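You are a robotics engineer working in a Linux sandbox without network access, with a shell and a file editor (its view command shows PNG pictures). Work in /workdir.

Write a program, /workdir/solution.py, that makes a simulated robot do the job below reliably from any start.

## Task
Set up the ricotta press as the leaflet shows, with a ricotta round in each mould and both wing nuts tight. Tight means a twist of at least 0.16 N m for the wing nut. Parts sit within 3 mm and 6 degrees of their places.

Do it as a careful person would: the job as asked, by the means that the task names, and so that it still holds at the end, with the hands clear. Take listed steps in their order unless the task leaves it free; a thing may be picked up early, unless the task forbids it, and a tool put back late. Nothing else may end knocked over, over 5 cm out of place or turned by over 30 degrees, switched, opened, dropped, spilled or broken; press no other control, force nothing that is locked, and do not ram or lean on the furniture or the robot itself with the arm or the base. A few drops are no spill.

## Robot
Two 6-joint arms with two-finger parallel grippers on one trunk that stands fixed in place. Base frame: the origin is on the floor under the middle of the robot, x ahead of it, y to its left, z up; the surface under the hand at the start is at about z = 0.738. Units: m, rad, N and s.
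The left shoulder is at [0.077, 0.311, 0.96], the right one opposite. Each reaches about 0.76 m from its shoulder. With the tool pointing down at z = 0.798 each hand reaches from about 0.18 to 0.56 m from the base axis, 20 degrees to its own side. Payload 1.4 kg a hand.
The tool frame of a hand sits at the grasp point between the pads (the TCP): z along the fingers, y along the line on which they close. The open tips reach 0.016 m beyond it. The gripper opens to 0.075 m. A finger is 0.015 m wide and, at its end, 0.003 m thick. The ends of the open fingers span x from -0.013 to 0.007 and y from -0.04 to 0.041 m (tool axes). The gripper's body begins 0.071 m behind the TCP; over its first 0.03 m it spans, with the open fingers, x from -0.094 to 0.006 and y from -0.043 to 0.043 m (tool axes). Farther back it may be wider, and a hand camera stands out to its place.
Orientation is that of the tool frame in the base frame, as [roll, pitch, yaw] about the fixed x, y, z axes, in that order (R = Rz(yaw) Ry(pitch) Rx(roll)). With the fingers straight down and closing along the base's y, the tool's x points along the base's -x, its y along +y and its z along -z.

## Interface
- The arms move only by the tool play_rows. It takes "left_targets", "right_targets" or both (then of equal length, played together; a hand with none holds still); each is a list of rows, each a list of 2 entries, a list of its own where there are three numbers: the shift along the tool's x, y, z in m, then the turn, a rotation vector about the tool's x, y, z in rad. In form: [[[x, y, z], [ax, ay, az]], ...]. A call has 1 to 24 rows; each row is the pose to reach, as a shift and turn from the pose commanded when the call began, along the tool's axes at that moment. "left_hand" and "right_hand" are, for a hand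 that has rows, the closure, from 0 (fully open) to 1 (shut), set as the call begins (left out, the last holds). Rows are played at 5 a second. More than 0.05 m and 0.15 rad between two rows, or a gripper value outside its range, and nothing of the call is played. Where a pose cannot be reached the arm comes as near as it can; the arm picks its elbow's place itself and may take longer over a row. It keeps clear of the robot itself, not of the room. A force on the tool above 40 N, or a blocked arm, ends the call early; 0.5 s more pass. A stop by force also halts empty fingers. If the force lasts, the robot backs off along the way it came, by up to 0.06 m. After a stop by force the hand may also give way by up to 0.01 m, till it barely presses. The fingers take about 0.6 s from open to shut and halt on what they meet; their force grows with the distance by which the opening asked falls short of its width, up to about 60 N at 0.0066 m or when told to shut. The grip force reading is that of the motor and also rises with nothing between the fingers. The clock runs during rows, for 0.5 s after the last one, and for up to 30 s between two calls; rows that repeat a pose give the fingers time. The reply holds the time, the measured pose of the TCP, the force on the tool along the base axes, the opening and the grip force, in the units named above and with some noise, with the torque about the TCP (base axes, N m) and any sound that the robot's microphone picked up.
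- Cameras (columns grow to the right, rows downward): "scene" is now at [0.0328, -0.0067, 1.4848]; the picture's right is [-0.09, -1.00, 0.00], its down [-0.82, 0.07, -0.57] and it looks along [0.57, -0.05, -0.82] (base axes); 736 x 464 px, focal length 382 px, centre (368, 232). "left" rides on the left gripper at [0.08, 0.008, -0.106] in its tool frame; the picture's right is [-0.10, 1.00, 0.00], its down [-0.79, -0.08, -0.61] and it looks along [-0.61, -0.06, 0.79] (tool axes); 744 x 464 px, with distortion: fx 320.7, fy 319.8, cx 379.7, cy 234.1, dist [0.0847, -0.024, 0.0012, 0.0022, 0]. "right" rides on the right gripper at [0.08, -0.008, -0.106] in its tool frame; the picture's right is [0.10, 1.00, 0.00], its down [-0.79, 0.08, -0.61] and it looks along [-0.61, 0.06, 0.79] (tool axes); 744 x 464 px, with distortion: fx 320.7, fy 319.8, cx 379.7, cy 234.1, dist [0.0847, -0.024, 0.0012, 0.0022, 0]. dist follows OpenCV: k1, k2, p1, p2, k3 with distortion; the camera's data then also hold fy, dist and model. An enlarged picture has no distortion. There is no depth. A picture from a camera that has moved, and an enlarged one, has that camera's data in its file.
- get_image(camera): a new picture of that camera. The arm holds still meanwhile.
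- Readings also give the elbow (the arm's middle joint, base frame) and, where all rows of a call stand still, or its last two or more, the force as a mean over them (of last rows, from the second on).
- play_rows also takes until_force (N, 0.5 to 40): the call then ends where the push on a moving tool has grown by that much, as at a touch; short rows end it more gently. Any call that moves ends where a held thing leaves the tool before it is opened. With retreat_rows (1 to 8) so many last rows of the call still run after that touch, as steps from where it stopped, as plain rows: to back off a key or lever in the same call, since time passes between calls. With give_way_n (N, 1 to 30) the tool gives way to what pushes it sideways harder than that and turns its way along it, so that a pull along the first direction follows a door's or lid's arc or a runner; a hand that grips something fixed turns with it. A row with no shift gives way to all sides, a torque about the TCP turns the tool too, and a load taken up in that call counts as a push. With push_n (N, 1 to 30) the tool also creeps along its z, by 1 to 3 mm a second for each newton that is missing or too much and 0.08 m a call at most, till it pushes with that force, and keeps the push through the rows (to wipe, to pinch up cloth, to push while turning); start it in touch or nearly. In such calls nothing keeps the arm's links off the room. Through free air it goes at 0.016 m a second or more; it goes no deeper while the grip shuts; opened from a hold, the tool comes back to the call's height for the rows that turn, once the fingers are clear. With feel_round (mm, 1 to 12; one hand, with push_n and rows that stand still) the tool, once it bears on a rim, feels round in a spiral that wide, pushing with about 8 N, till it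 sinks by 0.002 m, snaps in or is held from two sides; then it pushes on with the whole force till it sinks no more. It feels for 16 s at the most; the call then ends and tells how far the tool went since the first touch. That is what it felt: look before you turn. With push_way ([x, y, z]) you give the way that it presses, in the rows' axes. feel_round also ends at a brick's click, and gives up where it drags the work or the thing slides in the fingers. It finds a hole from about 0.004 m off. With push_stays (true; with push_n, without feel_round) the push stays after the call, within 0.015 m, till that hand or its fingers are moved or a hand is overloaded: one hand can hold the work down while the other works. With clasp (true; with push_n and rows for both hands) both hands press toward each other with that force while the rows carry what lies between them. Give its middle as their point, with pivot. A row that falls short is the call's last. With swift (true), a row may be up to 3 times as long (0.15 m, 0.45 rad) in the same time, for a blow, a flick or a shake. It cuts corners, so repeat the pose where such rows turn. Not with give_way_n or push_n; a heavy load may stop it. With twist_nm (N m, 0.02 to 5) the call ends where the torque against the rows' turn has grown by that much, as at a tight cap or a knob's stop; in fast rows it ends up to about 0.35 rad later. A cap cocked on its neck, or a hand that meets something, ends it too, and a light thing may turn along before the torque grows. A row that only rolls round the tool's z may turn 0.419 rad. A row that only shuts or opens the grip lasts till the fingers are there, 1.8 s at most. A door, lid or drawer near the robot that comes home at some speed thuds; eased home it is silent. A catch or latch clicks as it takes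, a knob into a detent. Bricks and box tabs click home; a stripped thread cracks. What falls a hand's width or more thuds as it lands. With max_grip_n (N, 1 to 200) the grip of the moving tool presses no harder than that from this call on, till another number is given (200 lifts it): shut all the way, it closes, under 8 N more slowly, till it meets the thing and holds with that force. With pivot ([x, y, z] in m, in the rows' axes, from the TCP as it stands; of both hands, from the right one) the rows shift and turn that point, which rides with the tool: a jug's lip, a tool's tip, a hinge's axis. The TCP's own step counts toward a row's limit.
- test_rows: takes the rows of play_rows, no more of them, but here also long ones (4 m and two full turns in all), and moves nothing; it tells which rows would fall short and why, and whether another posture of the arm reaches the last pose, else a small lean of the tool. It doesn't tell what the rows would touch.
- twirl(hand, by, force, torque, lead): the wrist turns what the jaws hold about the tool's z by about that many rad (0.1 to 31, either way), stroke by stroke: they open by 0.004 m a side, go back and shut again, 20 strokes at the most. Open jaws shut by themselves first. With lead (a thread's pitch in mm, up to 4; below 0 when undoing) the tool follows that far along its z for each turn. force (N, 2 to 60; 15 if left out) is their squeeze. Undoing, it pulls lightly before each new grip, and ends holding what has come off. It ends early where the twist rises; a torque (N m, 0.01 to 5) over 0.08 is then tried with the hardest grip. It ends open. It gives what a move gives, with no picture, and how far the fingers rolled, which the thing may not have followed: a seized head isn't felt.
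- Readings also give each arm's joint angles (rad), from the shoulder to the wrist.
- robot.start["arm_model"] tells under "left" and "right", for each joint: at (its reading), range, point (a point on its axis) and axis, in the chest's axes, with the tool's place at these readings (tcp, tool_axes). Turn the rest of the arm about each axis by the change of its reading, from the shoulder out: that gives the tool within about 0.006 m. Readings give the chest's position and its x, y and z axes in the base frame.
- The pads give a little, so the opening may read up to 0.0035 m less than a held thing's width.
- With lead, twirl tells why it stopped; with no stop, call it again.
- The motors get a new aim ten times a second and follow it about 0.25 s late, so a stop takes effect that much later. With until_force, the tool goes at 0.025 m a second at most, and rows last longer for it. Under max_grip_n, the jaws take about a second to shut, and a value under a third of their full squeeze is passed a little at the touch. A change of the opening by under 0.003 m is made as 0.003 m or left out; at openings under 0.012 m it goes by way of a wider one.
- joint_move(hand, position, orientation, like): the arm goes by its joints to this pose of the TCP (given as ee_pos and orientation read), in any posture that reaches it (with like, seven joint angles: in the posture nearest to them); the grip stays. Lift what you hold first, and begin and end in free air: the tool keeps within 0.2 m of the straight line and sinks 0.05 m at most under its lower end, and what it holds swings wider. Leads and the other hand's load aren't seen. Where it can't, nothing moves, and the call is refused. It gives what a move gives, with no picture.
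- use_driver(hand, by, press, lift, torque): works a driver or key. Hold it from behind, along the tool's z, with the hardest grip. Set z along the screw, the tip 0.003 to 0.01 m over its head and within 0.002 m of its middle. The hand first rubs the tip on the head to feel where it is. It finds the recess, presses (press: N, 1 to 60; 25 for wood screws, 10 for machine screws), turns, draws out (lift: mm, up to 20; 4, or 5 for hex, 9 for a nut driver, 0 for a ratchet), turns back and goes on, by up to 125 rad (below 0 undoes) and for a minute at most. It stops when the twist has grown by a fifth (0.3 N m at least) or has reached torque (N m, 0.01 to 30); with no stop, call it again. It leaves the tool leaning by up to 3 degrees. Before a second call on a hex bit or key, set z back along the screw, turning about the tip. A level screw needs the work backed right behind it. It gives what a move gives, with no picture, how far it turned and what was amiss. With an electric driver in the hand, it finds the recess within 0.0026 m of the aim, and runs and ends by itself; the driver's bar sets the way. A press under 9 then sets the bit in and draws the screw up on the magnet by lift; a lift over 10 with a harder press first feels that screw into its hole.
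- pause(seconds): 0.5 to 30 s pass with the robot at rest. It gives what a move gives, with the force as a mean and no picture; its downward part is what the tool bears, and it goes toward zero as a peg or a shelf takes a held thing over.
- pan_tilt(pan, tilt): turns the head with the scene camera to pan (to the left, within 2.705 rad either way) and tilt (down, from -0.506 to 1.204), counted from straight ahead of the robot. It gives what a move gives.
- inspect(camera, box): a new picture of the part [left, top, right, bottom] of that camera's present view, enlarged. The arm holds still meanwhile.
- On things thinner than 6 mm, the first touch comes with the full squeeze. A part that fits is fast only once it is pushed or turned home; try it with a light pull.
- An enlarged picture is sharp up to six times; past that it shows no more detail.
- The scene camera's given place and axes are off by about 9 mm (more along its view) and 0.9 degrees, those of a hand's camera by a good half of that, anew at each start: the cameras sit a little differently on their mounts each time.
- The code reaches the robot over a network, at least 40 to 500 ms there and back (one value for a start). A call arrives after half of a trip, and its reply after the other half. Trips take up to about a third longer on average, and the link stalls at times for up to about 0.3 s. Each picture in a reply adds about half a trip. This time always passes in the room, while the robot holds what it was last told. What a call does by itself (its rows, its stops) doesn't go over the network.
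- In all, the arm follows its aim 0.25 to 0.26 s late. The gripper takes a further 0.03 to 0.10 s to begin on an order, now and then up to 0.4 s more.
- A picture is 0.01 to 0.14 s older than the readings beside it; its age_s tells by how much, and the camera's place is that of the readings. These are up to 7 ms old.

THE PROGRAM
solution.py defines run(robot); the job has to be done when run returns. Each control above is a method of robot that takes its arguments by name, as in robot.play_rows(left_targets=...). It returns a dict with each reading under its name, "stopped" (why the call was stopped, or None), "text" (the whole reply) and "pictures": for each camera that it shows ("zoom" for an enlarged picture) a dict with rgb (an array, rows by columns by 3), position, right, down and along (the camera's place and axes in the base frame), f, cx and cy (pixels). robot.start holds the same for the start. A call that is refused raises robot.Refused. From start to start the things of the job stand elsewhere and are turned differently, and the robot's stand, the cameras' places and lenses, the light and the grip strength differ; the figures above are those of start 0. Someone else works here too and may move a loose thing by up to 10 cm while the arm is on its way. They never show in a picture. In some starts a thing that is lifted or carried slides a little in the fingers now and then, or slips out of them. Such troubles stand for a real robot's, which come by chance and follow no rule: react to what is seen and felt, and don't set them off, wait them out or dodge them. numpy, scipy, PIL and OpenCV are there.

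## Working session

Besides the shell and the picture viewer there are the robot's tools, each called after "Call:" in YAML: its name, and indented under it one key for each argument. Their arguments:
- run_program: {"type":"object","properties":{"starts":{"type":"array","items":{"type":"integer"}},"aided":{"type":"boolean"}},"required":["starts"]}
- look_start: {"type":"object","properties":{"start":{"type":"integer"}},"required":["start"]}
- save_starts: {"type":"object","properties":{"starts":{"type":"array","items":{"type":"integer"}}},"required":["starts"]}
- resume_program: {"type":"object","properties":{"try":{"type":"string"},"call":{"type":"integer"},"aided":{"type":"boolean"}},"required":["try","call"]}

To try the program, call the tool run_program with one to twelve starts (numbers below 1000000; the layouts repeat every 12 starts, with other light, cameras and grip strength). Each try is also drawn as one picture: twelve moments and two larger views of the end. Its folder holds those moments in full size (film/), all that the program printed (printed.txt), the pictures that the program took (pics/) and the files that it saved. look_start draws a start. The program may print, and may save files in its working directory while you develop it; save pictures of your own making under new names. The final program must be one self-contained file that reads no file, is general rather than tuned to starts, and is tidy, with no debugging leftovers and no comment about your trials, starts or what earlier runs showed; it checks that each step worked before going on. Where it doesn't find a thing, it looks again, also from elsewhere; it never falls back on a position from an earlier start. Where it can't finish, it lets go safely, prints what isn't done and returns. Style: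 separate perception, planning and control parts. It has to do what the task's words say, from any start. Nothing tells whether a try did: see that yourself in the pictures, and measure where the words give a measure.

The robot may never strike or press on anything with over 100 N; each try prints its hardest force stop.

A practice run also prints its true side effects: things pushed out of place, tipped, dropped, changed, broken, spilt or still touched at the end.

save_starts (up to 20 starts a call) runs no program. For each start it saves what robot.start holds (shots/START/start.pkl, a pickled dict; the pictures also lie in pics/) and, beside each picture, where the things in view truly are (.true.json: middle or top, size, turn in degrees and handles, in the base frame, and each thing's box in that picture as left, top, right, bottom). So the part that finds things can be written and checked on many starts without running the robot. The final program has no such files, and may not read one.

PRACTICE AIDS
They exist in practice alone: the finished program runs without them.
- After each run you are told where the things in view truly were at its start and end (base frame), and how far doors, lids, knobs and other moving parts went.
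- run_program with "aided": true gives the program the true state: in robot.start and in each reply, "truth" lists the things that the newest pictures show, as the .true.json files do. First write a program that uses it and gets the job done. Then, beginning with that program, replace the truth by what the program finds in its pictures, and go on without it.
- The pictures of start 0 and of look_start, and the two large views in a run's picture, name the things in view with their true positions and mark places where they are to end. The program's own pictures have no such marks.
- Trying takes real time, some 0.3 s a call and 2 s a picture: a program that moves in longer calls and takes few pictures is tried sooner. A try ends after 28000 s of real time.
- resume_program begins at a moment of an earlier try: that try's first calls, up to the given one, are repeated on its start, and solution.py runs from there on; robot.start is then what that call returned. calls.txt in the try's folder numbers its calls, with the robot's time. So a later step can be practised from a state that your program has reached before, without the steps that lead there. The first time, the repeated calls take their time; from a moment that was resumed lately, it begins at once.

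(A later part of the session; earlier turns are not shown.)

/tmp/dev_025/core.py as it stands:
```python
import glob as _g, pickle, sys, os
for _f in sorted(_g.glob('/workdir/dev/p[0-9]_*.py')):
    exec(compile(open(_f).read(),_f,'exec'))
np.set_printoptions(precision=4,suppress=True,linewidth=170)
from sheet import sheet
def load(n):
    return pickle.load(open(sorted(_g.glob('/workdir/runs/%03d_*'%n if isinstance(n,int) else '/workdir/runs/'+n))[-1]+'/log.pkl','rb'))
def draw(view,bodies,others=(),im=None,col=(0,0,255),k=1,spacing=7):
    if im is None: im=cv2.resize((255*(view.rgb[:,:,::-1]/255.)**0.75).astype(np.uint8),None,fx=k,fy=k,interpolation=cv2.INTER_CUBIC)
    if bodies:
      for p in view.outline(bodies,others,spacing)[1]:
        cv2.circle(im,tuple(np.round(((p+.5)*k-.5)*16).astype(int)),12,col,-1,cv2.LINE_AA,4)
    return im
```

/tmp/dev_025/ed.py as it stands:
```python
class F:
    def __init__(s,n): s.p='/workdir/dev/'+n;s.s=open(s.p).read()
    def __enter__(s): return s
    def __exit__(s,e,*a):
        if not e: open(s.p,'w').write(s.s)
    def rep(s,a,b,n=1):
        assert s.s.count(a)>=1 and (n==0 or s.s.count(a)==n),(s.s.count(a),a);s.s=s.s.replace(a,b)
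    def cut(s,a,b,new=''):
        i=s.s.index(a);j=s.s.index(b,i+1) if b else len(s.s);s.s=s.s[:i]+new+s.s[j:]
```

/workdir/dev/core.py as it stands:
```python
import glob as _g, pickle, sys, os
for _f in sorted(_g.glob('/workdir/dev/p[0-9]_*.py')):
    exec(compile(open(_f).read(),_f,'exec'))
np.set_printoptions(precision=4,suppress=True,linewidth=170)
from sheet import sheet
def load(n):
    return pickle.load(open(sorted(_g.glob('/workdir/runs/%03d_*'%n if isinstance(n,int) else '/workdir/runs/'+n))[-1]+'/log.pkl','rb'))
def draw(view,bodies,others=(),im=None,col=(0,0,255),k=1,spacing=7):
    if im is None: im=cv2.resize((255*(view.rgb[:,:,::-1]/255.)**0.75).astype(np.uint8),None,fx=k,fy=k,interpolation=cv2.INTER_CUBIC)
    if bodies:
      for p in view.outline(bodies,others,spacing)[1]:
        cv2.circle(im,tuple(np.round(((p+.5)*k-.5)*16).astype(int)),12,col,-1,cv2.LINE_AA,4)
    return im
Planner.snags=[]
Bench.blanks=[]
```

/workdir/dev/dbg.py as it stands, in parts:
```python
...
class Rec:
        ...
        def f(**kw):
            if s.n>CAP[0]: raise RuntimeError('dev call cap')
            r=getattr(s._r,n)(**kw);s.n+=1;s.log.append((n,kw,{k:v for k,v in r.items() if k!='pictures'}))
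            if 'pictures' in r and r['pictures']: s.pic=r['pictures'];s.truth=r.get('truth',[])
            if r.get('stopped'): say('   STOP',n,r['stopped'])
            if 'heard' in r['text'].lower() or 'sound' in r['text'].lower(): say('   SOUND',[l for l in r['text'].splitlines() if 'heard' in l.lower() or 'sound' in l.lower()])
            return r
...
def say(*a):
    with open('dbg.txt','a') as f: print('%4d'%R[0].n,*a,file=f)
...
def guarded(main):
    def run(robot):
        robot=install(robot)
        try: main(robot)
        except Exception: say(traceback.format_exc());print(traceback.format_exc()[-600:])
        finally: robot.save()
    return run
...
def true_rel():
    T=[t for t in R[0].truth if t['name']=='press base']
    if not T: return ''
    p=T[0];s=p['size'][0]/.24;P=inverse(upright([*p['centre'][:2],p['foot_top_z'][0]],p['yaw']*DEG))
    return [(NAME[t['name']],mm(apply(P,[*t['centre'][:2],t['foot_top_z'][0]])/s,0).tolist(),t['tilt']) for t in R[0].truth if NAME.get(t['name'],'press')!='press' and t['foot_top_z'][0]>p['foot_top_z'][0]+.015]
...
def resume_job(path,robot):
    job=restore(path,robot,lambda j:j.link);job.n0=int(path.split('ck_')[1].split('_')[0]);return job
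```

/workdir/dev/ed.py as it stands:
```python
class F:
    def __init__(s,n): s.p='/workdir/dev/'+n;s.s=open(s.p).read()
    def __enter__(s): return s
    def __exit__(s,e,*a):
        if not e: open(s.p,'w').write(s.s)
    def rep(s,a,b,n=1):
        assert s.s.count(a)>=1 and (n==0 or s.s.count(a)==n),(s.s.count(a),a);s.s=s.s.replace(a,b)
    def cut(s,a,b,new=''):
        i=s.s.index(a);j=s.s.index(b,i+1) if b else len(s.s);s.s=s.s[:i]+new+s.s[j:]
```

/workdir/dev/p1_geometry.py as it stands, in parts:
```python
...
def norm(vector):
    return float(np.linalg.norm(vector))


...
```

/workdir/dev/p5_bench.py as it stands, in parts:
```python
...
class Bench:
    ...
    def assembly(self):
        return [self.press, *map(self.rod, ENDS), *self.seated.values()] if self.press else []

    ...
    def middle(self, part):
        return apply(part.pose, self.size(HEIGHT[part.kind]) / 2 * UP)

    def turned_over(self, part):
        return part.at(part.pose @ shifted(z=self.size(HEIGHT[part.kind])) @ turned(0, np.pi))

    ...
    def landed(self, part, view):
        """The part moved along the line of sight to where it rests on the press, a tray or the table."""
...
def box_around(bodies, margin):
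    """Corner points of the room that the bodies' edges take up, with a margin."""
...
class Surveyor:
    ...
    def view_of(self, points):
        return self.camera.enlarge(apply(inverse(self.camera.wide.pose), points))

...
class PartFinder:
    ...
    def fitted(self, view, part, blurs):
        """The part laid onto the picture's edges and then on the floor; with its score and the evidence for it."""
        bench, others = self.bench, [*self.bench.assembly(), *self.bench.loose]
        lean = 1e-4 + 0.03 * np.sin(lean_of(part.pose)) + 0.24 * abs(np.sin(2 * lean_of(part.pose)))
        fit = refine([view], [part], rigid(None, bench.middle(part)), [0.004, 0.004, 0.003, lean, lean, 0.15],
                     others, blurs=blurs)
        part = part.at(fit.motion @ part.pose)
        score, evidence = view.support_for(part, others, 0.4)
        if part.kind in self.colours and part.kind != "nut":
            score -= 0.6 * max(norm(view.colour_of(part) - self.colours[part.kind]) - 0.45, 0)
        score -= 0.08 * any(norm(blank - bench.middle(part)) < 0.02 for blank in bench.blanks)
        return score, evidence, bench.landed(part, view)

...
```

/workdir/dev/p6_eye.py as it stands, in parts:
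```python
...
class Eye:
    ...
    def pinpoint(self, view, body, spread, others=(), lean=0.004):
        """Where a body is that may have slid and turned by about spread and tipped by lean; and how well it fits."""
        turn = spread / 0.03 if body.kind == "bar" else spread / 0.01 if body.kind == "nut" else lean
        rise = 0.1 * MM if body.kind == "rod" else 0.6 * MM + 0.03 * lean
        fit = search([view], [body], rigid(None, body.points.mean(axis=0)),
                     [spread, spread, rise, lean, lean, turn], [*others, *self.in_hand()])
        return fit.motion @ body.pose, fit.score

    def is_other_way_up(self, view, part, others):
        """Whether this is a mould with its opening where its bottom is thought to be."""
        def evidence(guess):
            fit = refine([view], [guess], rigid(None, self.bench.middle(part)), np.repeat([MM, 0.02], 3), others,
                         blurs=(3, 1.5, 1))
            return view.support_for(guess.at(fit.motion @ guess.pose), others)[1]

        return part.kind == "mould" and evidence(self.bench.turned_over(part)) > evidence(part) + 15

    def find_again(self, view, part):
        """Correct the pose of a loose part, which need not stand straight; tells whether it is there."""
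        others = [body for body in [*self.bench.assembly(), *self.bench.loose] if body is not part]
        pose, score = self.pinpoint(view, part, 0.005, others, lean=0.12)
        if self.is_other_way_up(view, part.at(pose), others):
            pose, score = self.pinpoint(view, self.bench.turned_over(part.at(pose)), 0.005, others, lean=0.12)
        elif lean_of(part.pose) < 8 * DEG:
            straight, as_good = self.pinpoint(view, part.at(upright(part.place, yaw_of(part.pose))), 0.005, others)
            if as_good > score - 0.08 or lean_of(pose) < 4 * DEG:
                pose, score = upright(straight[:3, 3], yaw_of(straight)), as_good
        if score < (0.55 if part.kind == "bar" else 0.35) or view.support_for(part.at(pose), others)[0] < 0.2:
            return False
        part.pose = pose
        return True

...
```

```bash
cd /workdir && cat dev/p1_geometry.py dev/p2_arm.py dev/p3_fit.py
```

```text
from contextlib import suppress

import cv2
import numpy as np
from scipy.sparse.csgraph import dijkstra
from scipy.spatial import ConvexHull, KDTree
from scipy.spatial.transform import Rotation

# ----------------------------------------------------------------------------
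# Geometry.  Poses are 4 x 4 matrices; lengths are in metres, angles in radians.
# ----------------------------------------------------------------------------
MM = 0.001
DEG = np.pi / 180
UP = np.array([0.0, 0.0, 1.0])


def rigid(rotation=None, shift=(0, 0, 0)):
    pose = np.eye(4)
    if rotation is not None:
        pose[:3, :3] = rotation
    pose[:3, 3] = shift
    return pose


def shifted(x=0.0, y=0.0, z=0.0):
    return rigid(None, (x, y, z))


def turned(axis, angle):
    """A turn about the x (0), y (1) or z (2) axis."""
    i, j = (axis + 1) % 3, (axis + 2) % 3
    pose = np.eye(4)
    pose[i, i] = pose[j, j] = np.cos(angle)
    pose[j, i] = np.sin(angle)
    pose[i, j] = -pose[j, i]
    return pose


def upright(place, yaw=0.0):
    return shifted(*place) @ turned(2, yaw)


def inverse(pose):
    return rigid(pose[:3, :3].T, -pose[:3, :3].T @ pose[:3, 3])


def apply(pose, points):
    return np.asarray(points, float) @ pose[:3, :3].T + pose[:3, 3]


def from_twist(twist):
    """The pose for six numbers: a shift, then a rotation vector."""
    return rigid(Rotation.from_rotvec(twist[3:]).as_matrix(), twist[:3])


def to_twist(pose):
    return np.concatenate([pose[:3, 3], Rotation.from_matrix(pose[:3, :3]).as_rotvec()])


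def yaw_of(pose):
    return np.arctan2(pose[1, 0], pose[0, 0])


def lean_of(pose):
    return np.arccos(np.clip(pose[2, 2], -1, 1))


def wrapped(angle, period=2 * np.pi):
    return (angle + period / 2) % period - period / 2


def norm(vector):
    return float(np.linalg.norm(vector))


def between(start, goal, share):
    """The pose that lies this share of the way from start to goal."""
    return displaced(start, share * difference(goal, start))


def apart(start, goal):
    """The distance and the angle between two poses."""
    twist = to_twist(inverse(start) @ goal)
    return norm(twist[:3]), norm(twist[3:])


def difference(goal, start):
    """The shift and the turn, along the bench's axes, that lead from start to goal."""
    turn = Rotation.from_matrix(goal[:3, :3] @ start[:3, :3].T).as_rotvec()
    return np.concatenate([goal[:3, 3] - start[:3, 3], turn])


def displaced(pose, by):
    return rigid(Rotation.from_rotvec(by[3:]).as_matrix() @ pose[:3, :3], pose[:3, 3] + by[:3])


def shaken(pose, size=1.0):
    """A dying shake about a pose."""
    way = size * np.array([MM, MM, MM, 0.002, 0.002, 0.002])
    return [displaced(pose, swing * way) for swing in (6, -5, 4, -3, 2, -1.2, 0)]


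def spiralled(pose, radius):
    """A dying spiral about a pose, with a tremble up and down."""
    steps = np.arange(22)
    radii = radius * np.minimum(np.minimum((steps + 2) / 5, (22 - steps) / 17), 1)
    return [rigid(None, r * level(0.86 * k) + (-1) ** k * 0.004 * UP) @ pose for k, r in zip(steps, radii)] + [pose]


def wagged(pose, centre, drop):
    """One slow wag to both sides about the vertical through centre, while sinking by drop."""
    return [shifted(z=-drop * share) @ swung(pose, centre, 1.6 * DEG * np.sin(2 * np.pi * share))
            for share in np.arange(1, 13) / 12]


def poses_along(waypoints, step, turn_step, eased=False):
    poses = []
    for start, goal in zip(waypoints, waypoints[1:]):
        distance, angle = apart(start, goal)
        count = int(max(distance / step, angle / turn_step) * (1.5 if eased else 1)) + 1
        shares = np.arange(1, count + 1) / count
        poses += [between(start, goal, share) for share in (shares ** 2 * (3 - 2 * shares) if eased else shares)]
    return poses


def swung(pose, centre, angle):
    """The pose turned about the vertical through centre."""
    return rigid(None, centre) @ turned(2, angle) @ rigid(None, -np.asarray(centre)) @ pose


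def raised(pose, height):
    return shifted(z=height) @ pose


def grid(xs, ys, zs):
    return np.stack(np.meshgrid(xs, ys, zs), axis=-1).reshape(-1, 3)


def level(angle):
    return np.array([np.cos(angle), np.sin(angle), 0.0])


class Tube:
    """A solid cylinder along z, with an optional bore."""

    def __init__(self, radius, low, high, bore=0.0, x=0.0):
        self.radius, self.low, self.high, self.bore, self.x = radius, low, high, bore, x

    def depth_along(self, points, rays):
        """The share of each ray (point + t * ray, t in 0..1) that runs inside."""
        px, py, dx, dy = points[:, 0] - self.x, points[:, 1], rays[:, 0], rays[:, 1]
        dz = np.where(np.abs(rays[:, 2]) < 1e-9, 1e-9, rays[:, 2])
        ta, tb = (self.low - points[:, 2]) / dz, (self.high - points[:, 2]) / dz
        first, last = np.maximum(np.minimum(ta, tb), 0), np.minimum(np.maximum(ta, tb), 1)
        a, b = dx * dx + dy * dy + 1e-14, px * dx + py * dy

        def within(radius):
            root = np.sqrt(np.maximum(b * b - a * (px * px + py * py - radius ** 2), 0))
            return np.maximum(np.minimum((root - b) / a, last) - np.maximum((-root - b) / a, first), 0)

        return within(self.radius) - (within(self.bore) if self.bore else 0)

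    def distance(self, points):
        out = np.hypot(points[:, 0] - self.x, points[:, 1]) - self.radius
        over = np.maximum(self.low - points[:, 2], points[:, 2] - self.high)
        return np.minimum(np.maximum(out, over), 0) + np.hypot(np.maximum(out, 0), np.maximum(over, 0))


class Convex:
    """A solid bounded by planes: normal . p <= offset."""

    def __init__(self, normals, offsets):
        lengths = np.linalg.norm(normals, axis=1)
        self.normals = np.asarray(normals, float) / lengths[:, None]
        self.offsets = np.asarray(offsets, float) / lengths

    def depth_along(self, points, rays):
        slack, rate = self.offsets - points @ self.normals.T, rays @ self.normals.T
        t = slack / np.where(np.abs(rate) < 1e-12, 1e-12, rate)
        first = np.where(rate <= -1e-12, t, 0).max(axis=1, initial=0)
        last = np.where(rate > -1e-12, t, 1).min(axis=1, initial=1)
        return np.maximum(last - first, 0)

    def distance(self, points):
        beyond = points @ self.normals.T - self.offsets
        return np.minimum(beyond.max(axis=1), 0) + np.linalg.norm(np.maximum(beyond, 0), axis=1)


def block(low, high):
    return Convex(np.vstack([np.eye(3), -np.eye(3)]), np.concatenate([high, -np.asarray(low, float)]))


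def hull_of(corners):
    planes = np.unique(ConvexHull(corners).equations.round(9), axis=0)
    return Convex(planes[:, :3], -planes[:, 3])


class Shape:
    """The edges by which a thing is seen, and the solids by which it hides or blocks.

    circles: (x, z, radius), level; walls: (x, radius, low, high), upright
    cylinders whose silhouettes show; lines: polylines of corner points.
    """

    def __init__(self, circles=(), walls=(), lines=(), solids=()):
        self.circles, self.walls, self.solids = circles, walls, solids
        self.segments = [(np.array(a, float), np.array(b, float))
                         for line in lines for a, b in zip(line, line[1:])]
        self.points = self.outline(UP, 6 * MM)[0]

    def outline(self, eye, step):
        """Points and unit tangents along the edges, as seen from eye."""
        points, tangents, segments = [], [], list(self.segments)
        for x, z, radius in self.circles:
            angles = np.linspace(0, 2 * np.pi, max(12, int(2 * np.pi * radius / step)), endpoint=False)
            cos, sin, zero = np.cos(angles), np.sin(angles), 0 * angles
            points.append(np.column_stack([x + radius * cos, radius * sin, zero + z]))
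            tangents.append(np.column_stack([-sin, cos, zero]))
        for x, radius, low, high in self.walls:
            away = np.hypot(eye[0] - x, eye[1])
            if away > 1.5 * radius:
                for sign in (-1, 1):
                    angle = np.arctan2(eye[1], eye[0] - x) + sign * np.arccos(radius / away)
                    foot = np.array([x + radius * np.cos(angle), radius * np.sin(angle), 0])
                    segments.append((foot + low * UP, foot + high * UP))
        for a, b in segments:
            count = max(1, int(norm(b - a) / step))
            points.append(a + np.outer((np.arange(count) + 0.5) / count, b - a))
            tangents.append(np.tile((b - a) / norm(b - a), (count, 1)))
        if not points:
            return np.zeros((0, 3)), np.zeros((0, 3))
        return np.vstack(points), np.vstack(tangents)


class Body:
    """A shape at a pose."""

    def __init__(self, shape, pose, kind=None):
        self.shape, self.pose, self.kind = shape, pose, kind

    @property
    def place(self):
        return self.pose[:3, 3]

    @property
    def points(self):
        return apply(self.pose, self.shape.points)

    def at(self, pose):
        return Body(self.shape, pose, self.kind)

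    def hides(self, points, eye):
        back = inverse(self.pose)
        local = apply(back, points)
        rays = apply(back, eye) - local
        lengths = np.linalg.norm(rays, axis=1)
        hidden = np.zeros(len(points), bool)
        for solid in self.shape.solids:
            hidden |= solid.depth_along(local, rays) * lengths > 0.5 * MM
        return hidden

    def distance(self, points):
        local = apply(inverse(self.pose), points)
        return np.min([solid.distance(local) for solid in self.shape.solids], axis=0)

# ----------------------------------------------------------------------------
# The robot: kinematics and the room that a hand takes up
# ----------------------------------------------------------------------------
SIDES = {"left": 1, "right": -1}
UPPER_ARM, FOREARM, FOREARM_BEND = 0.264, np.hypot(0.245, 0.06), np.arctan2(0.06, 0.245)
SHOULDER_OUT, WRIST_DROP, WRIST_IN_TOOL = 0.02, 0.074, np.array([-0.044, 0.0, -0.1663])
JOINT_LOW = np.array([-2.583, -1.536, 0.035, -1.536, 0.035, -2.059])
JOINT_HIGH = np.array([1.2, 2.059, 3.054, 1.536, 3.107, 2.059])
FINGERS_DOWN = turned(1, np.pi)
FULL_OPENING = 0.075
TIP_REACH = 0.016
PAD = np.array([0.0, 0.0, 0.010])


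def shoulder_of(side):
    return np.array([0.06, 0.3 * SIDES[side], 0.96])


def bearing(side, place):
    """The direction of a place as seen from an arm's shoulder."""
    away = np.asarray(place)[:2] - shoulder_of(side)[:2]
    return np.arctan2(away[1], away[0])


def tool_pose(place, heading, tilt):
    """Fingers down, then tilted to point along heading; the camera trails behind."""
    return upright(place, heading) @ turned(1, -tilt) @ FINGERS_DOWN


def heading_of(tool):
    return np.arctan2(-tool[0, 1], tool[1, 1])


def tilt_of(tool):
    return np.arctan2(-tool[2, 0], -tool[2, 2])


def reach_margin(side, tool):
    """How far a tool pose is from the arm's limits, in radians; below 0 it is out of reach."""
    wrist = apply(tool, WRIST_IN_TOOL) - shoulder_of(side)
    swing = np.arctan2(wrist[1], wrist[0])
    hand = turned(2, -swing) @ tool @ FINGERS_DOWN
    pitch, roll = np.arctan2(hand[0, 2], hand[2, 2]), np.arctan2(hand[1, 0], hand[1, 1])
    sway = -np.arcsin(np.clip(hand[1, 2], -1, 1))
    out = np.hypot(wrist[0], wrist[1]) - SHOULDER_OUT + WRIST_DROP * np.sin(pitch)
    up = wrist[2] + WRIST_DROP * np.cos(pitch)
    span = np.hypot(out, up)
    slack = (UPPER_ARM + FOREARM - span - 0.004) * 10
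    if slack < 0 or span < 0.2:
        return min(slack, -0.01)
    lift = np.pi / 2 - np.arctan2(up, out) - np.arccos(
        (UPPER_ARM ** 2 + span ** 2 - FOREARM ** 2) / (2 * UPPER_ARM * span))
    forearm = FOREARM_BEND - np.arctan2(up - UPPER_ARM * np.cos(lift), out - UPPER_ARM * np.sin(lift))
    sign = SIDES[side]
    joints = np.array([-sign * swing, lift, np.pi / 2 + forearm - lift, np.pi / 2 + pitch - forearm,
                       np.pi / 2 + sign * sway, sign * roll])
    return float(min(slack, (joints - JOINT_LOW).min(), (JOINT_HIGH - joints).min()))


def finger_section(z):
    """A finger at height z of the tool frame: its back edge (x) and its thickness."""
    return (np.interp(z, [-0.058, -0.045, -0.02, 0.002, 0.016], [-0.094, -0.062, -0.037, -0.017, -0.005]),
            np.interp(z, [-0.052, -0.0114, 0.016], [0.024, 0.0077, 0.003]))


def hand_points(opening):
    """Points on the hulls of a gripper's body, camera and fingers, in the tool frame."""
    points = [grid(np.linspace(-0.094, 0.006, 9), np.linspace(-0.043, 0.043, 8), [-0.071, -0.1]),
              grid(np.linspace(-0.08, -0.008, 4), np.linspace(-0.036, 0.036, 4), [-0.13, -0.16, -0.2]),
              grid(np.linspace(0.0, 0.07, 7), [-0.012, 0.012], [-0.116]),
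              grid([0.068, 0.086, 0.104], [-0.024, -0.008, 0.008, 0.024], [-0.098, -0.13])]
    for z in np.linspace(-0.062, TIP_REACH, 10):
        back = np.interp(z, [-0.045, -0.02, 0.002, 0.016], [-0.096, -0.054, -0.02, -0.005])
        across = opening / 2 + np.linspace(0, finger_section(z)[1], 3 if z < -0.02 else 2)
        points.append(grid(np.linspace(back, 0.006, int((0.006 - back) / 0.011) + 2), [*across, *-across], [z]))
    return np.vstack(points)

# ----------------------------------------------------------------------------
# Perception: fitting shapes to the edges in pictures
# ----------------------------------------------------------------------------
class View:
    """An undistorted picture with its camera.  The pose's axes are right, down, along."""

    def __init__(self, picture):
        self.rgb = np.asarray(picture["rgb"])[:, :, :3]
        self.focal = float(picture["f"])
        self.centre = np.array([picture["cx"], picture["cy"]], float)
        self.size = np.array(self.rgb.shape[1::-1])
        axes = np.column_stack([picture["right"], picture["down"], picture["along"]])
        self.pose = rigid(Rotation.from_matrix(axes).as_matrix(), picture["position"])
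        self.screens = []
        self._slopes = None

    @property
    def eye(self):
        return self.pose[:3, 3]

    @property
    def slopes(self):
        """Colour gradients along columns and rows, with the exposure evened out."""
        if self._slopes is None:
            image = self.rgb.astype(np.float32)
            image = cv2.GaussianBlur(22 * np.sqrt(image * (100 / (image.mean() + 1)) + 12), (0, 0), 0.9)
            self._slopes = [cv2.Sobel(image, -1, *order, ksize=3) / 8 for order in ((1, 0), (0, 1))]
        return self._slopes

    def project(self, points):
        local = apply(inverse(self.pose), points)
        return self.centre + self.focal * local[..., :2] / np.maximum(local[..., 2:], 1e-3)

    def shows(self, pixels, border=2):
        return np.all((pixels > border) & (pixels < self.size - 1 - border), axis=-1)

    def on_level(self, pixels, height):
        """Where the rays through these pixels meet a level plane."""
        flat = (np.atleast_2d(pixels) - self.centre) / self.focal
        rays = np.column_stack([flat, np.ones(len(flat))]) @ self.pose[:3, :3].T
        return self.eye + rays * ((height - self.eye[2]) / rays[:, 2:])

    def from_above(self, middle, half, cell=MM):
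        """A square around middle as seen from straight above, true to scale on that level."""
        count = int(2 * half / cell)
        centre = (count - 1) / 2
        corners = np.array([[0, 0], [count, 0], [count, count], [0, count]], np.float32)
        points = np.asarray(middle) + np.column_stack([(centre - corners[:, ::-1]) * cell, np.zeros(4)])
        warp = cv2.getPerspectiveTransform(self.project(points).astype(np.float32), corners)
        return View({"rgb": cv2.warpPerspective(self.rgb, warp, (count, count), borderMode=cv2.BORDER_REPLICATE),
                     "f": 1 / cell, "cx": centre, "cy": centre, "position": middle + UP,
                     "right": [0, -1, 0], "down": [-1, 0, 0], "along": [0, 0, -1]})

    def outline(self, bodies, others=(), spacing=7, border=2):
        """The visible edge points of the bodies, their pixels and their normals in the picture."""
        points, tangents = [], []
        for body in bodies:
            eye = apply(inverse(body.pose), self.eye)
            p, t = body.shape.outline(eye, spacing * norm(eye) / self.focal)
            points.append(apply(body.pose, p))
            tangents.append(t @ body.pose[:3, :3].T)
        points, tangents = np.vstack(points), np.vstack(tangents)
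        keep = self.shows(self.project(points), border)
        for body in [*bodies, *others, *self.screens]:
            keep[keep] = ~body.hides(points[keep], self.eye)
        points, tangents = points[keep], tangents[keep]
        pixels = self.project(points)
        along = self.project(points + 1e-4 * tangents) - pixels
        along /= np.linalg.norm(along, axis=1, keepdims=True) + 1e-12
        return points, pixels, np.column_stack([-along[:, 1], along[:, 0]])

    def edges_across(self, pixels, normals, reach):
        """Offsets and strengths (0..1) of the edges met along each normal."""
        steps = np.arange(-reach - 1, reach + 2, dtype=np.float32)
        nx, ny = normals[:, :1].astype(np.float32), normals[:, 1:].astype(np.float32)
        x, y = pixels[:, :1].astype(np.float32) + steps * nx, pixels[:, 1:].astype(np.float32) + steps * ny
        gx, gy = (sum(cv2.remap(slope, x - k * ny, y + k * nx, cv2.INTER_LINEAR) for k in (-2, 0, 2)) / 3
                  for slope in self.slopes)
        across = np.linalg.norm(gx * nx[..., None] + gy * ny[..., None], axis=2)
        along = np.linalg.norm(gy * nx[..., None] - gx * ny[..., None], axis=2)
        before, here, after = across[:, :-2], across[:, 1:-1], across[:, 2:]
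        peak = (here > before) & (here >= after)
        offsets = steps[1:-1] + peak * 0.5 * (before - after) / np.minimum(before - 2 * here + after, -1e-6)
        contrast = np.maximum(here - 1.5 * along[:, 1:-1] - 0.7, 0)
        return offsets, peak * contrast / (contrast + 3.5)

    def support_for(self, body, others, least_seen=0.0, own_edges=False):
        """How much better than by chance the body's outline lies on edges: on all its sides, and in sum.

        With own_edges, edges that the others account for are left out.
        """
        _, pixels, normals = self.outline([body], others, 3)
        if own_edges:
            own = KDTree(self.outline(others, spacing=2)[1]).query(pixels)[0] > 3
            pixels, normals = pixels[own], normals[own]
        if len(pixels) < max(30, least_seen * len(self.outline([body], spacing=3, border=-1000)[0])):
            return 0.0, -np.inf
        once = np.unique(np.round(pixels / 3), axis=0, return_index=True)[1]
        pixels, normals = pixels[once], normals[once]
        shifts = np.array([[0, 0], [7, 7], [7, -7], [-7, 7], [-7, -7]])
        offsets, strengths = self.edges_across((pixels + shifts[:, None]).reshape(-1, 2), np.tile(normals, (5, 1)), 3)
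        support = (strengths * np.exp(-0.25 * offsets ** 2)).max(axis=1).reshape(5, -1)
        support = support[0] - 0.5 * support[1:].mean(axis=0)
        order = np.argsort(np.arctan2(*(pixels - pixels.mean(axis=0)).T))
        sides = np.sort([side.mean() for side in np.array_split(support[order], 8)])
        return float(np.average(sides, weights=np.arange(8, 0, -1))), float(np.sum(support - 0.25))

    def colour_of(self, body):
        """The logarithm of the colour within the body's outline."""
        mask = np.zeros(self.rgb.shape[:2], np.uint8)
        cv2.fillConvexPoly(mask, cv2.convexHull(self.outline([body], border=-1000)[1].astype(np.int32)), 1)
        return np.log(np.percentile(self.rgb[mask > 0], 75, axis=0) + 10) if mask.any() else np.zeros(3)

    def edge_maps(self, shrink, ignored=(), bins=12):
        """Coarse maps of the edge strength, one for each direction of the normal."""
        gx, gy = self.slopes
        xx, yy, xy = (cv2.GaussianBlur(m.sum(axis=2), (0, 0), 1.0) for m in (gx * gx, gy * gy, gx * gy))
        contrast = np.maximum(np.sqrt(np.hypot(xx - yy, 2 * xy)) - 1.0, 0)
        strength, direction = contrast / (contrast + 4), 0.5 * np.arctan2(2 * xy, xx - yy)
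        for pixel in self.outline(ignored, spacing=2)[1] if ignored else ():
            cv2.circle(strength, tuple(np.round(pixel).astype(int)), 3, 0, -1)
        maps = []
        for k in range(bins):
            match = strength * np.exp(-0.5 * (wrapped(direction - k * np.pi / bins, np.pi) / 0.2) ** 2)
            match = cv2.resize(match.astype(np.float32), None, fx=1 / shrink, fy=1 / shrink,
                               interpolation=cv2.INTER_AREA)
            maps.append(cv2.GaussianBlur(match, (0, 0), 0.7))
        return maps


class Fit:
    """A rigid motion that lays bodies onto their edges; score is their mean support, 0..1."""

    def __init__(self, motion, score=0.0, count=0, cost=0.0):
        self.motion, self.score, self.count, self.cost = motion, score, count, cost

    @property
    def merit(self):
        return self.score - 0.002 * self.cost


def pixel_rates(view, points, frame):
    """How each point's pixel moves with the six numbers of a twist in frame: (n, 2, 6)."""
    local = apply(inverse(view.pose), points)
    axes = (view.pose[:3, :3].T @ frame[:3, :3]).T
    arms = (points - frame[:3, 3]) @ view.pose[:3, :3]
    moves = np.stack([np.broadcast_to(a, arms.shape) for a in axes] + [np.cross(a, arms) for a in axes], axis=2)
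    depth = local[:, 2, None, None]
    return view.focal * (moves[:, :2] - moves[:, 2:] * local[:, :2, None] / depth) / depth


def refine(views, bodies, frame, spread, others=(), twist=np.zeros(6), blurs=(6, 3, 1.5, 1)):
    """Move the bodies as one until their outline lies on the pictures' edges.

    The motion is a twist in frame; spread is what is expected of its six numbers.
    """
    twist, spread = np.array(twist, float), np.asarray(spread, float)
    for blur in blurs:
        motion = frame @ from_twist(twist) @ inverse(frame)
        moved = [body.at(motion @ body.pose) for body in bodies]
        rates, offsets, strengths = [], [], []
        for view in views:
            points, pixels, normals = view.outline(moved, others)
            if len(points):
                rates.append(np.einsum("ni,nij->nj", normals, pixel_rates(view, points, motion @ frame)))
                found = view.edges_across(pixels, normals, int(2.5 * blur) + 2)
                offsets.append(found[0])
                strengths.append(found[1])
        if sum(map(len, rates)) < 10:
            return Fit(motion)
        rates, offsets, strengths = np.vstack(rates) * spread, np.vstack(offsets), np.vstack(strengths)
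        trust = min(1.0, 60 / len(rates)) / (0.25 + 0.1 * blur ** 2)
        step = np.zeros(6)
        for _ in range(6):
            support = strengths * np.exp(-0.5 * ((offsets - (rates @ step)[:, None]) / blur) ** 2)
            shares = support ** 2 / ((support ** 2).sum(axis=1, keepdims=True) + 0.03)
            step = np.linalg.solve(trust * rates.T @ (rates * shares.sum(axis=1)[:, None]) + np.eye(6),
                                   trust * rates.T @ (shares * offsets).sum(axis=1) - twist / spread)
        twist = to_twist(from_twist(twist) @ from_twist(step * spread))
    return Fit(frame @ from_twist(twist) @ inverse(frame), float(support.max(axis=1).mean()), len(rates),
               float(np.sum((twist / spread) ** 2)))


def correlate(maps, pixels, normals, shrink, reach):
    """The mean edge support of an outline for every shift of up to reach cells."""
    bins = np.round(np.arctan2(normals[:, 1], normals[:, 0]) * len(maps) / np.pi).astype(int) % len(maps)
    cells = np.round((pixels + 0.5) / shrink - 0.5).astype(int)
    padded = {k: cv2.copyMakeBorder(maps[k], *[reach + 1] * 4, cv2.BORDER_CONSTANT) for k in set(bins)}
    total = np.zeros((2 * reach + 1,) * 2, np.float32)
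    for (x, y), k in zip(cells + 1, bins):
        total += padded[k][y:y + 2 * reach + 1, x:x + 2 * reach + 1]
    return total / max(len(bins), 1)


def peaks_of(scores, count):
    rows, columns = np.nonzero(scores >= cv2.dilate(scores, np.ones((5, 5), np.uint8)))
    order = np.argsort(-scores[rows, columns])[:count]
    return [(float(scores[r, c]), np.array([c, r], float)) for r, c in zip(rows[order], columns[order])]


def search(views, bodies, frame, spread, others=(), turns=(0.0,), tries=5):
    """Like refine, for a rough guess: first slide the outline over the first picture."""
    view, spread, shrink = views[0], np.asarray(spread, float), 3
    maps, seeds = view.edge_maps(shrink), []
    for turn in turns:
        start = np.array([0, 0, 0, 0, 0, turn])
        motion = frame @ from_twist(start) @ inverse(frame)
        points, pixels, normals = view.outline([body.at(motion @ body.pose) for body in bodies], others)
        if len(points) < 10:
            continue
        rate = pixel_rates(view, points, frame).mean(axis=0) * spread
        scatter = rate @ rate.T + np.eye(2)
        reach = int(min(3.5 * np.sqrt(scatter.diagonal().max()), 300) / shrink) + 1
        for score, cell in peaks_of(correlate(maps, pixels, normals, shrink, reach), tries):
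            unlikely = rate.T @ np.linalg.solve(scatter, (cell - reach) * shrink)
            seeds.append((score * np.exp(-0.02 * unlikely @ unlikely), start + unlikely * spread))
    seeds.sort(key=lambda seed: -seed[0])
    fits = [refine(views, bodies, frame, spread, others, twist) for _, twist in seeds[:tries]]
    fits += [refine(views, bodies, frame, spread, others, blurs=wider + (6, 3, 1.5, 1)) for wider in ((), (15, 10))]
    most = max(fit.count for fit in fits)

    def merit(fit):
        return fit.merit * min(1.0, 1.3 * fit.count / max(most, 1))

    best = max(fits, key=merit)
    twist = to_twist(inverse(frame) @ best.motion @ frame)
    return max(best, refine(views, bodies, frame, spread, others, twist, (10, 6, 3, 1.5, 1)), key=merit)


def sweep(view, shapes, height, middle, half, yaws, count, shrink=2):
    """Likely places of an upright shape in a square, judged by its level edges at one height."""
    top = view.from_above(middle + height * UP, half)
    maps, reach, found = top.edge_maps(shrink), int(half / MM / shrink), []
    for shape in shapes:
        points, tangents = shape.outline(UP, 4 * MM)
        flat = (np.abs(points[:, 2] - height) < 2 * MM) & (np.abs(tangents[:, 2]) < 0.5)
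        for yaw in yaws:
            pose = upright(middle, yaw)
            normals = (tangents[flat] @ pose[:3, :3].T)[:, :2] * [-1, 1]
            scores = correlate(maps, top.project(apply(pose, points[flat])), normals, shrink, reach)
            for score, cell in peaks_of(scores, count):
                place = middle + np.append((reach - cell[::-1]) * shrink * MM, 0)
                found.append((score, Body(shape, upright(place, yaw))))
    best = []
    for _, body in sorted(found, key=lambda entry: -entry[0]):
        if len(best) < count and all(norm(body.place - other.place) > 8 * MM for other in best):
            best.append(body)
    return best
```

```bash
cd /workdir/dev && python3 - <<'E'
from ed import F
with F('p6_eye.py') as f:
    f.rep('''"""Whether this is a mould with its opening where its bottom is thought to be."""''','''"""Whether this is a mould or a nut with its top where its bottom is thought to be."""''')
    f.rep('''        return part.kind == "mould" and evidence(self.bench.turned_over(part)) > evidence(part) + 15''',
'''        lead = {"mould": 15, "nut": 8}.get(part.kind)
        return lead is not None and evidence(self.bench.turned_over(part)) > evidence(part) + lead''')
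    f.rep('''            pose, score = self.pinpoint(view, self.bench.turned_over(part.at(pose)), 0.005, others, lean=0.12)''',
'''            flipped = self.bench.landed(self.bench.turned_over(part.at(pose)), view)
            pose, score = self.pinpoint(view, flipped, 0.005, others, lean=0.12)''')
with F('p5_bench.py') as f:
    f.rep('''0.08 * any(norm(blank - bench.middle(part)) < 0.02 for blank in bench.blanks)''','''0.08 * np.sqrt(sum(norm(blank - bench.middle(part)) < 0.02 for blank in bench.blanks))''')
E
ls ../runs/032_start205; cat stub_drop.py; /tmp/S 032_start205 500 640 | cut -c1-200 | head -70
```

```text
calls.txt
ck_116_ready.pkl
ck_163_mould.pkl
ck_206_mould.pkl
ck_222_trouble.pkl
ck_242_ready.pkl
ck_287_round.pkl
ck_329_round.pkl
ck_369_follower.pkl
ck_412_follower.pkl
ck_464_bar.pkl
ck_511_spacer.pkl
ck_554_spacer.pkl
ck_569_trouble.pkl
ck_583_ready.pkl
ck_633_nut.pkl
ck_677_nut.pkl
dbg.txt
film
film.png
fit
fits.pkl
log.pkl
pics
printed.txt
solution.py
import sys; sys.path.insert(0,'/workdir/dev')
from dbg import *
def run(robot): guarded(main)(robot)
SETS=[['mould','spacer'],['round','nut'],['follower','spacer'],['spacer','nut','bar']]
def main(robot):
    n=int(os.getcwd().split('start')[-1]);todo=list(SETS[n%4]);rng=np.random.default_rng(n);lift=Worker.lift;core.ATTEMPTS=14
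    def drop(s):
        lift(s);h=s.hand;k=h.held.kind
        if k in todo:
            todo.remove(k);p=h.carried();mid=s.bench.middle(p)
            if k!='bar':
                a=np.clip(rng.uniform(45,70)*DEG,0,55*DEG-tilt_of(h.pose)) if tilt_of(h.pose)<18*DEG else -rng.uniform(45,55)*DEG
                b=bearing(h.side,mid);d=norm((mid-shoulder_of(h.side))[:2])
                goal=tool_pose(h.place+(.01 if a>0 else .075)*UP-(a<0)*max(d-.38,0)*level(b),heading_of(h.pose),tilt_of(h.pose)+a)
                s.follow(s.way_to(goal))
            else: h.go([raised(h.pose,.03)@turned(2,.3)@turned(0,.3)])
            say('INJECT',k);h.open_to(FULL_OPENING);raise Trouble('injected drop of the '+k)
    Worker.lift=drop;Job.tighten=lambda s,e: None
    job=Job(robot);job.run()
    job.surveyor.view_of(box_around(job.bench.assembly(),.02));say('END',job.twists,true_rel())
 506 sink foot-mouth [-0.5 0.2 -38.3] z/s 138.1 strain [-0.2 -2.4 -15.8] F [-0.8 -0.3 4.6]
 506 >> release 1
 511 judge spacer seated [99.7 0.1 140. ] 0 true [([-99.0, 8.0, 140.0], 0)]
 511 choose right [496. -289. 727.] lean 0 end -1 [-0. 8.]
 520 close_in [-0.2 -0.1 0.1] strain [-4. -0.6 -7.1]
 522 took spacer width 20.7 expected 21.0 true [(21.0)] grasp [2.2 0. 23.8 0.3 -171.9 0.2]
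 524 >> put -1
 549 sink foot-mouth [1.9 1.7 -40.9] z/s 135.7 strain [-1.4 -1.2 -8.4] F [2.2 2.1 4.5]
 549 >> release -1
 554 judge spacer seated [-99.8 0.7 140. ] 0 true [([100.0, 7.0, 140.0], 0), ([-100.0, 8.0, 140.0], 0)]
 554 choose right [362. -251. 728.] lean 0 end 1 [74. 32.]
 563 close_in [-0.3 -0.1 0.7] strain [-2.8 1.5 -3. ]
 565 took nut width 18.7 expected 18.9 true [(19.0)] grasp [6. 0. 19.4 172.8 -0. -49.7]
 568 INJECT nut
 569 TROUBLE injected drop of the nut ['work', 'install', 'fetch', 'drop']
 583 parts ['n', 'n'] 2 250
 583 choose right [329. -352. 724.] lean 0 end 1 [-91. 32.]
 593 close_in [-1.2 -0.5 0.6] strain [-3.1 -3. -0.8]
 595 took nut width 18.7 expected 18.9 true [] grasp [5.3 0. 19.9 0. -148.1 -0.3]
 597 >> put 1
 621 sink foot-mouth [-1.3 -0.4 -6.8] z/s 168.1 strain [0.2 -0.9 -11.4] F [1. 1.5 3. ]
 624 sink foot-mouth [-1.1 -0.5 -6.7] z/s 168.2 strain [-0.1 -0.8 -8.6] F [1.4 1. 2.9]
 628 caught True [array([-2.1, 1.3, 0.5]), array([1.2, -1.2, 0.3]), array([-0.8, 0.4, 0.3])]
 628 >> release 1
 633 judge nut seated [100.1 -0.1 168. ] 0 true [([-100.0, 8.0, 159.0], 180)]
 633 choose right [426. -269. 728.] lean 0 end -1 [74. 8.]
```

```bash
cd /workdir && sed -n '565,572p' runs/032_start205/calls.txt | cut -c1-150; cat > solution.py <<'E'
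import sys; sys.path.insert(0,'/workdir/dev')
from dbg import *
def run(robot): guarded(main)(robot)
def main(robot):
    job=resume_job('032_start205/ck_569_trouble.pkl',robot);job.run()
    job.surveyor.view_of(box_around(job.bench.assembly(),.02));say('END',job.twists,true_rel())
E
```

```text
565 1036.6 s play_rows
566 1038.7 s play_rows
567 1038.8 s inspect
568 1042.6 s play_rows
569 1044.1 s play_rows
570 1045.2 s play_rows
571 1046.2 s play_rows
572 1049.7 s play_rows
```

Call:
resume_program:
  try: "032_start205"
  call: 569
  aided: true

```text
start 205: the program ran to its end; ended at 2089 s after 530 calls; force stops 0; side effects: none; picture: runs/033_start205/film.png
truly, at the start (base frame, m): press base middle [0.501, 0.029, 0.833], turned -78.0 degrees; cheese mould middle [0.606, 0.34, 0.777], turned -90.0 degrees; ricotta round middle [0.507, 0.34, 0.768], turned -90.0 degrees; wooden follower middle [0.408, 0.34, 0.772], turned -90.0 degrees; rod spacer middle [0.499, -0.281, 0.755], turned -106.0 degrees; cheese mould middle [0.606, 0.247, 0.777], turned -90.0 degrees; ricotta round middle [0.507, 0.247, 0.768], turned -90.0 degrees; wooden follower middle [0.408, 0.247, 0.772], turned -90.0 degrees; pressing bar middle [0.481, -0.21, 0.753], turned -16.0 degrees; wing nut middle [0.43, -0.261, 0.757], turned -106.0 degrees; wing nut middle [0.366, -0.242, 0.757], turned -106.0 degrees; press bar tray middle [0.472, -0.243, 0.747], turned -106.0 degrees; curd tray middle [0.507, 0.293, 0.747], turned -90.0 degrees
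truly, at the end (base frame, m): press base middle [0.38, 0.032, 0.833], turned -85.0 degrees; cheese mould middle [0.384, 0.075, 0.8], turned -30.0 degrees; ricotta round middle [0.391, -0.011, 0.796], turned 178.0 degrees; wooden follower middle [0.385, 0.075, 0.845], turned -126.0 degrees; rod spacer middle [0.396, -0.071, 0.899], turned -110.0 degrees; cheese mould middle [0.391, -0.01, 0.8], turned -156.0 degrees; ricotta round middle [0.385, 0.076, 0.796], turned -128.0 degrees; wooden follower middle [0.391, -0.01, 0.845], turned -36.0 degrees; rod spacer middle [0.379, 0.137, 0.899], turned -32.0 degrees; pressing bar middle [0.388, 0.033, 0.88], turned 95.0 degrees; wing nut middle [0.379, 0.137, 0.922], turned 18.0 degrees; wing nut middle [0.396, -0.072, 0.911], turned -5.0 degrees; press bar tray middle [0.472, -0.243, 0.747], turned -106.0 degrees
Trouble: a nut lies where it cannot be gripped.
Trouble: a nut lies where it cannot be gripped.
Trouble: a nut lies where it cannot be gripped.
Done: the press is set up; twists on the nuts 0.37 and 0.36 N m.
```

```bash
cd /workdir && /tmp/S 033_start205 0 330 | grep -v swing | cut -c1-220 | head -90
```

```text
 13 parts ['n', 'n'] 2 250
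 13 choose right [329. -352. 724.] lean 0 end 1 [-91. 32.]
 17 TROUBLE a nut lies where it cannot be gripped ['work', 'install', 'fetch', 'choose']
 31 parts ['n'] 2 243
 31 >> hunt nut
 31 >> review nut -1
 37 judge nut absent [-99.5 0.1 168. ] 0 true []
 37 >> review nut 1
 42 judge nut absent [99.6 1.8 168. ] 0 true []
 51 hunted nut [(array([426., -269., 728.]), 0), (array([329., -352., 724.]), 0)] []
 51 choose right [329. -352. 724.] lean 0 end 1 [50. 36.]
 55 TROUBLE a nut lies where it cannot be gripped ['work', 'install', 'fetch', 'choose']
 69 parts ['n'] 2 249
 69 >> hunt nut
 69 >> review nut -1
 75 judge nut absent [-100. 0.2 168. ] 0 true []
 75 >> review nut 1
 80 judge nut absent [101.9 0. 168. ] 0 true []
 89 hunted nut [(array([426., -269., 728.]), 0), (array([329., -352., 724.]), 0)] []
 89 choose right [426. -269. 728.] lean 0 end 1 [74. 40.]
 98 close_in [-0.7 0.2 0.2] strain [-3.7 1.9 -3.4]
 100 took nut width 18.7 expected 18.9 true [] grasp [7.6 0. 19.2 169. -0.2 -61.4]
 102 >> put 1
 120 sink foot-mouth [0.7 0.9 -0.1] z/s 174.5 strain [-0.2 -1.3 -11.4] F [0.6 0.6 0.9]
 126 sink foot-mouth [0.8 0.2 -6.9] z/s 168.1 strain [-1. -1.7 -9.2] F [1.6 0.7 4.3]
 130 caught True [array([-2.3, 1.8, 0.1]), array([1. , -0.9, -0.2]), array([-0.7, 0.3, 0. ])]
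 130 >> release 1
 135 judge nut seated [100.3 -0.5 168. ] 0 true []
 135 choose right [329. -352. 724.] lean 0 end -1 [-90. 8.]
 140 TROUBLE a nut lies where it cannot be gripped ['work', 'install', 'fetch', 'choose']
 149 parts ['n'] 2 258
 149 choose right [329. -352. 724.] lean 0 end -1 [-91. 8.]
 158 close_in [0.1 0.5 0.9] strain [-2.4 2. -1.7]
 160 took nut width 18.7 expected 18.9 true [] grasp [1.8 0. 18.9 -0.1 -172. -0. ]
 162 >> put -1
 182 sink foot-mouth [-0.7 1.2 -6.7] z/s 168.2 strain [0.2 -1.1 -8.1] F [2.7 0.7 5.9]
 185 sink foot-mouth [-0.8 1.3 -6.7] z/s 168.2 strain [0.3 -1.3 -8.5] F [0.2 0.8 1.1]
 189 caught True [array([-0.6, 1.3, 0.5]), array([1.2, -2.2, 0. ]), array([-0.1, 0.1, 0.3])]
 189 >> release -1
 194 judge nut seated [-100.2 0.4 168. ] 0 true []
 194 >> screw -1
 200 nut z/s 168.0 32 [] []
 208 nut z/s 167.7 -55 [(0.93, -125.0), (0.919, 123.0)] [('press', [0.38, 0.032, 0.833], -85.0, 0)]
 217 nut z/s 167.0 125 [(0.93, -125.0), (0.919, -56.0)] [('press', [0.38, 0.032, 0.833], -85.0, 0)]
 225 nut z/s 166.4 -57 [(0.93, -125.0), (0.918, 123.0)] [('press', [0.38, 0.032, 0.833], -85.0, 0)]
 234 nut z/s 165.7 124 [] []
 242 nut z/s 165.1 -54 [(0.93, -125.0), (0.917, 125.0)] [('press', [0.38, 0.032, 0.833], -85.0, 0)]
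 251 nut z/s 164.4 124 [] []
 260 nut z/s 163.8 -56 [] []
 269 nut z/s 163.1 123 [(0.93, -125.0), (0.915, -59.0)] [('press', [0.38, 0.032, 0.833], -85.0, 0)]
 278 nut z/s 162.5 -56 [(0.93, -125.0), (0.914, 121.0)] [('press', [0.38, 0.032, 0.833], -85.0, 0)]
 287 nut z/s 161.8 124 [] []
 296 nut z/s 161.2 -56 [(0.93, -125.0), (0.913, 122.0)] [('press', [0.38, 0.032, 0.833], -85.0, 0)]
 305 nut z/s 160.5 122 [(0.93, -125.0), (0.912, -58.0)] [('press', [0.38, 0.031, 0.833], -85.0, 0)]
 314 nut z/s 160.0 -56 [(0.93, -125.0), (0.911, 123.0)] [('press', [0.38, 0.031, 0.833], -85.0, 0)]
 318 STOP play_rows stopped in row 17 (right hand): the torque grew by the amount asked; the commanded pose is now the measured on
 322 nut z/s 160.0 -161 [(0.93, -125.0), (0.911, 11.0)] [('press', [0.38, 0.031, 0.833], -85.0, 0)]
```

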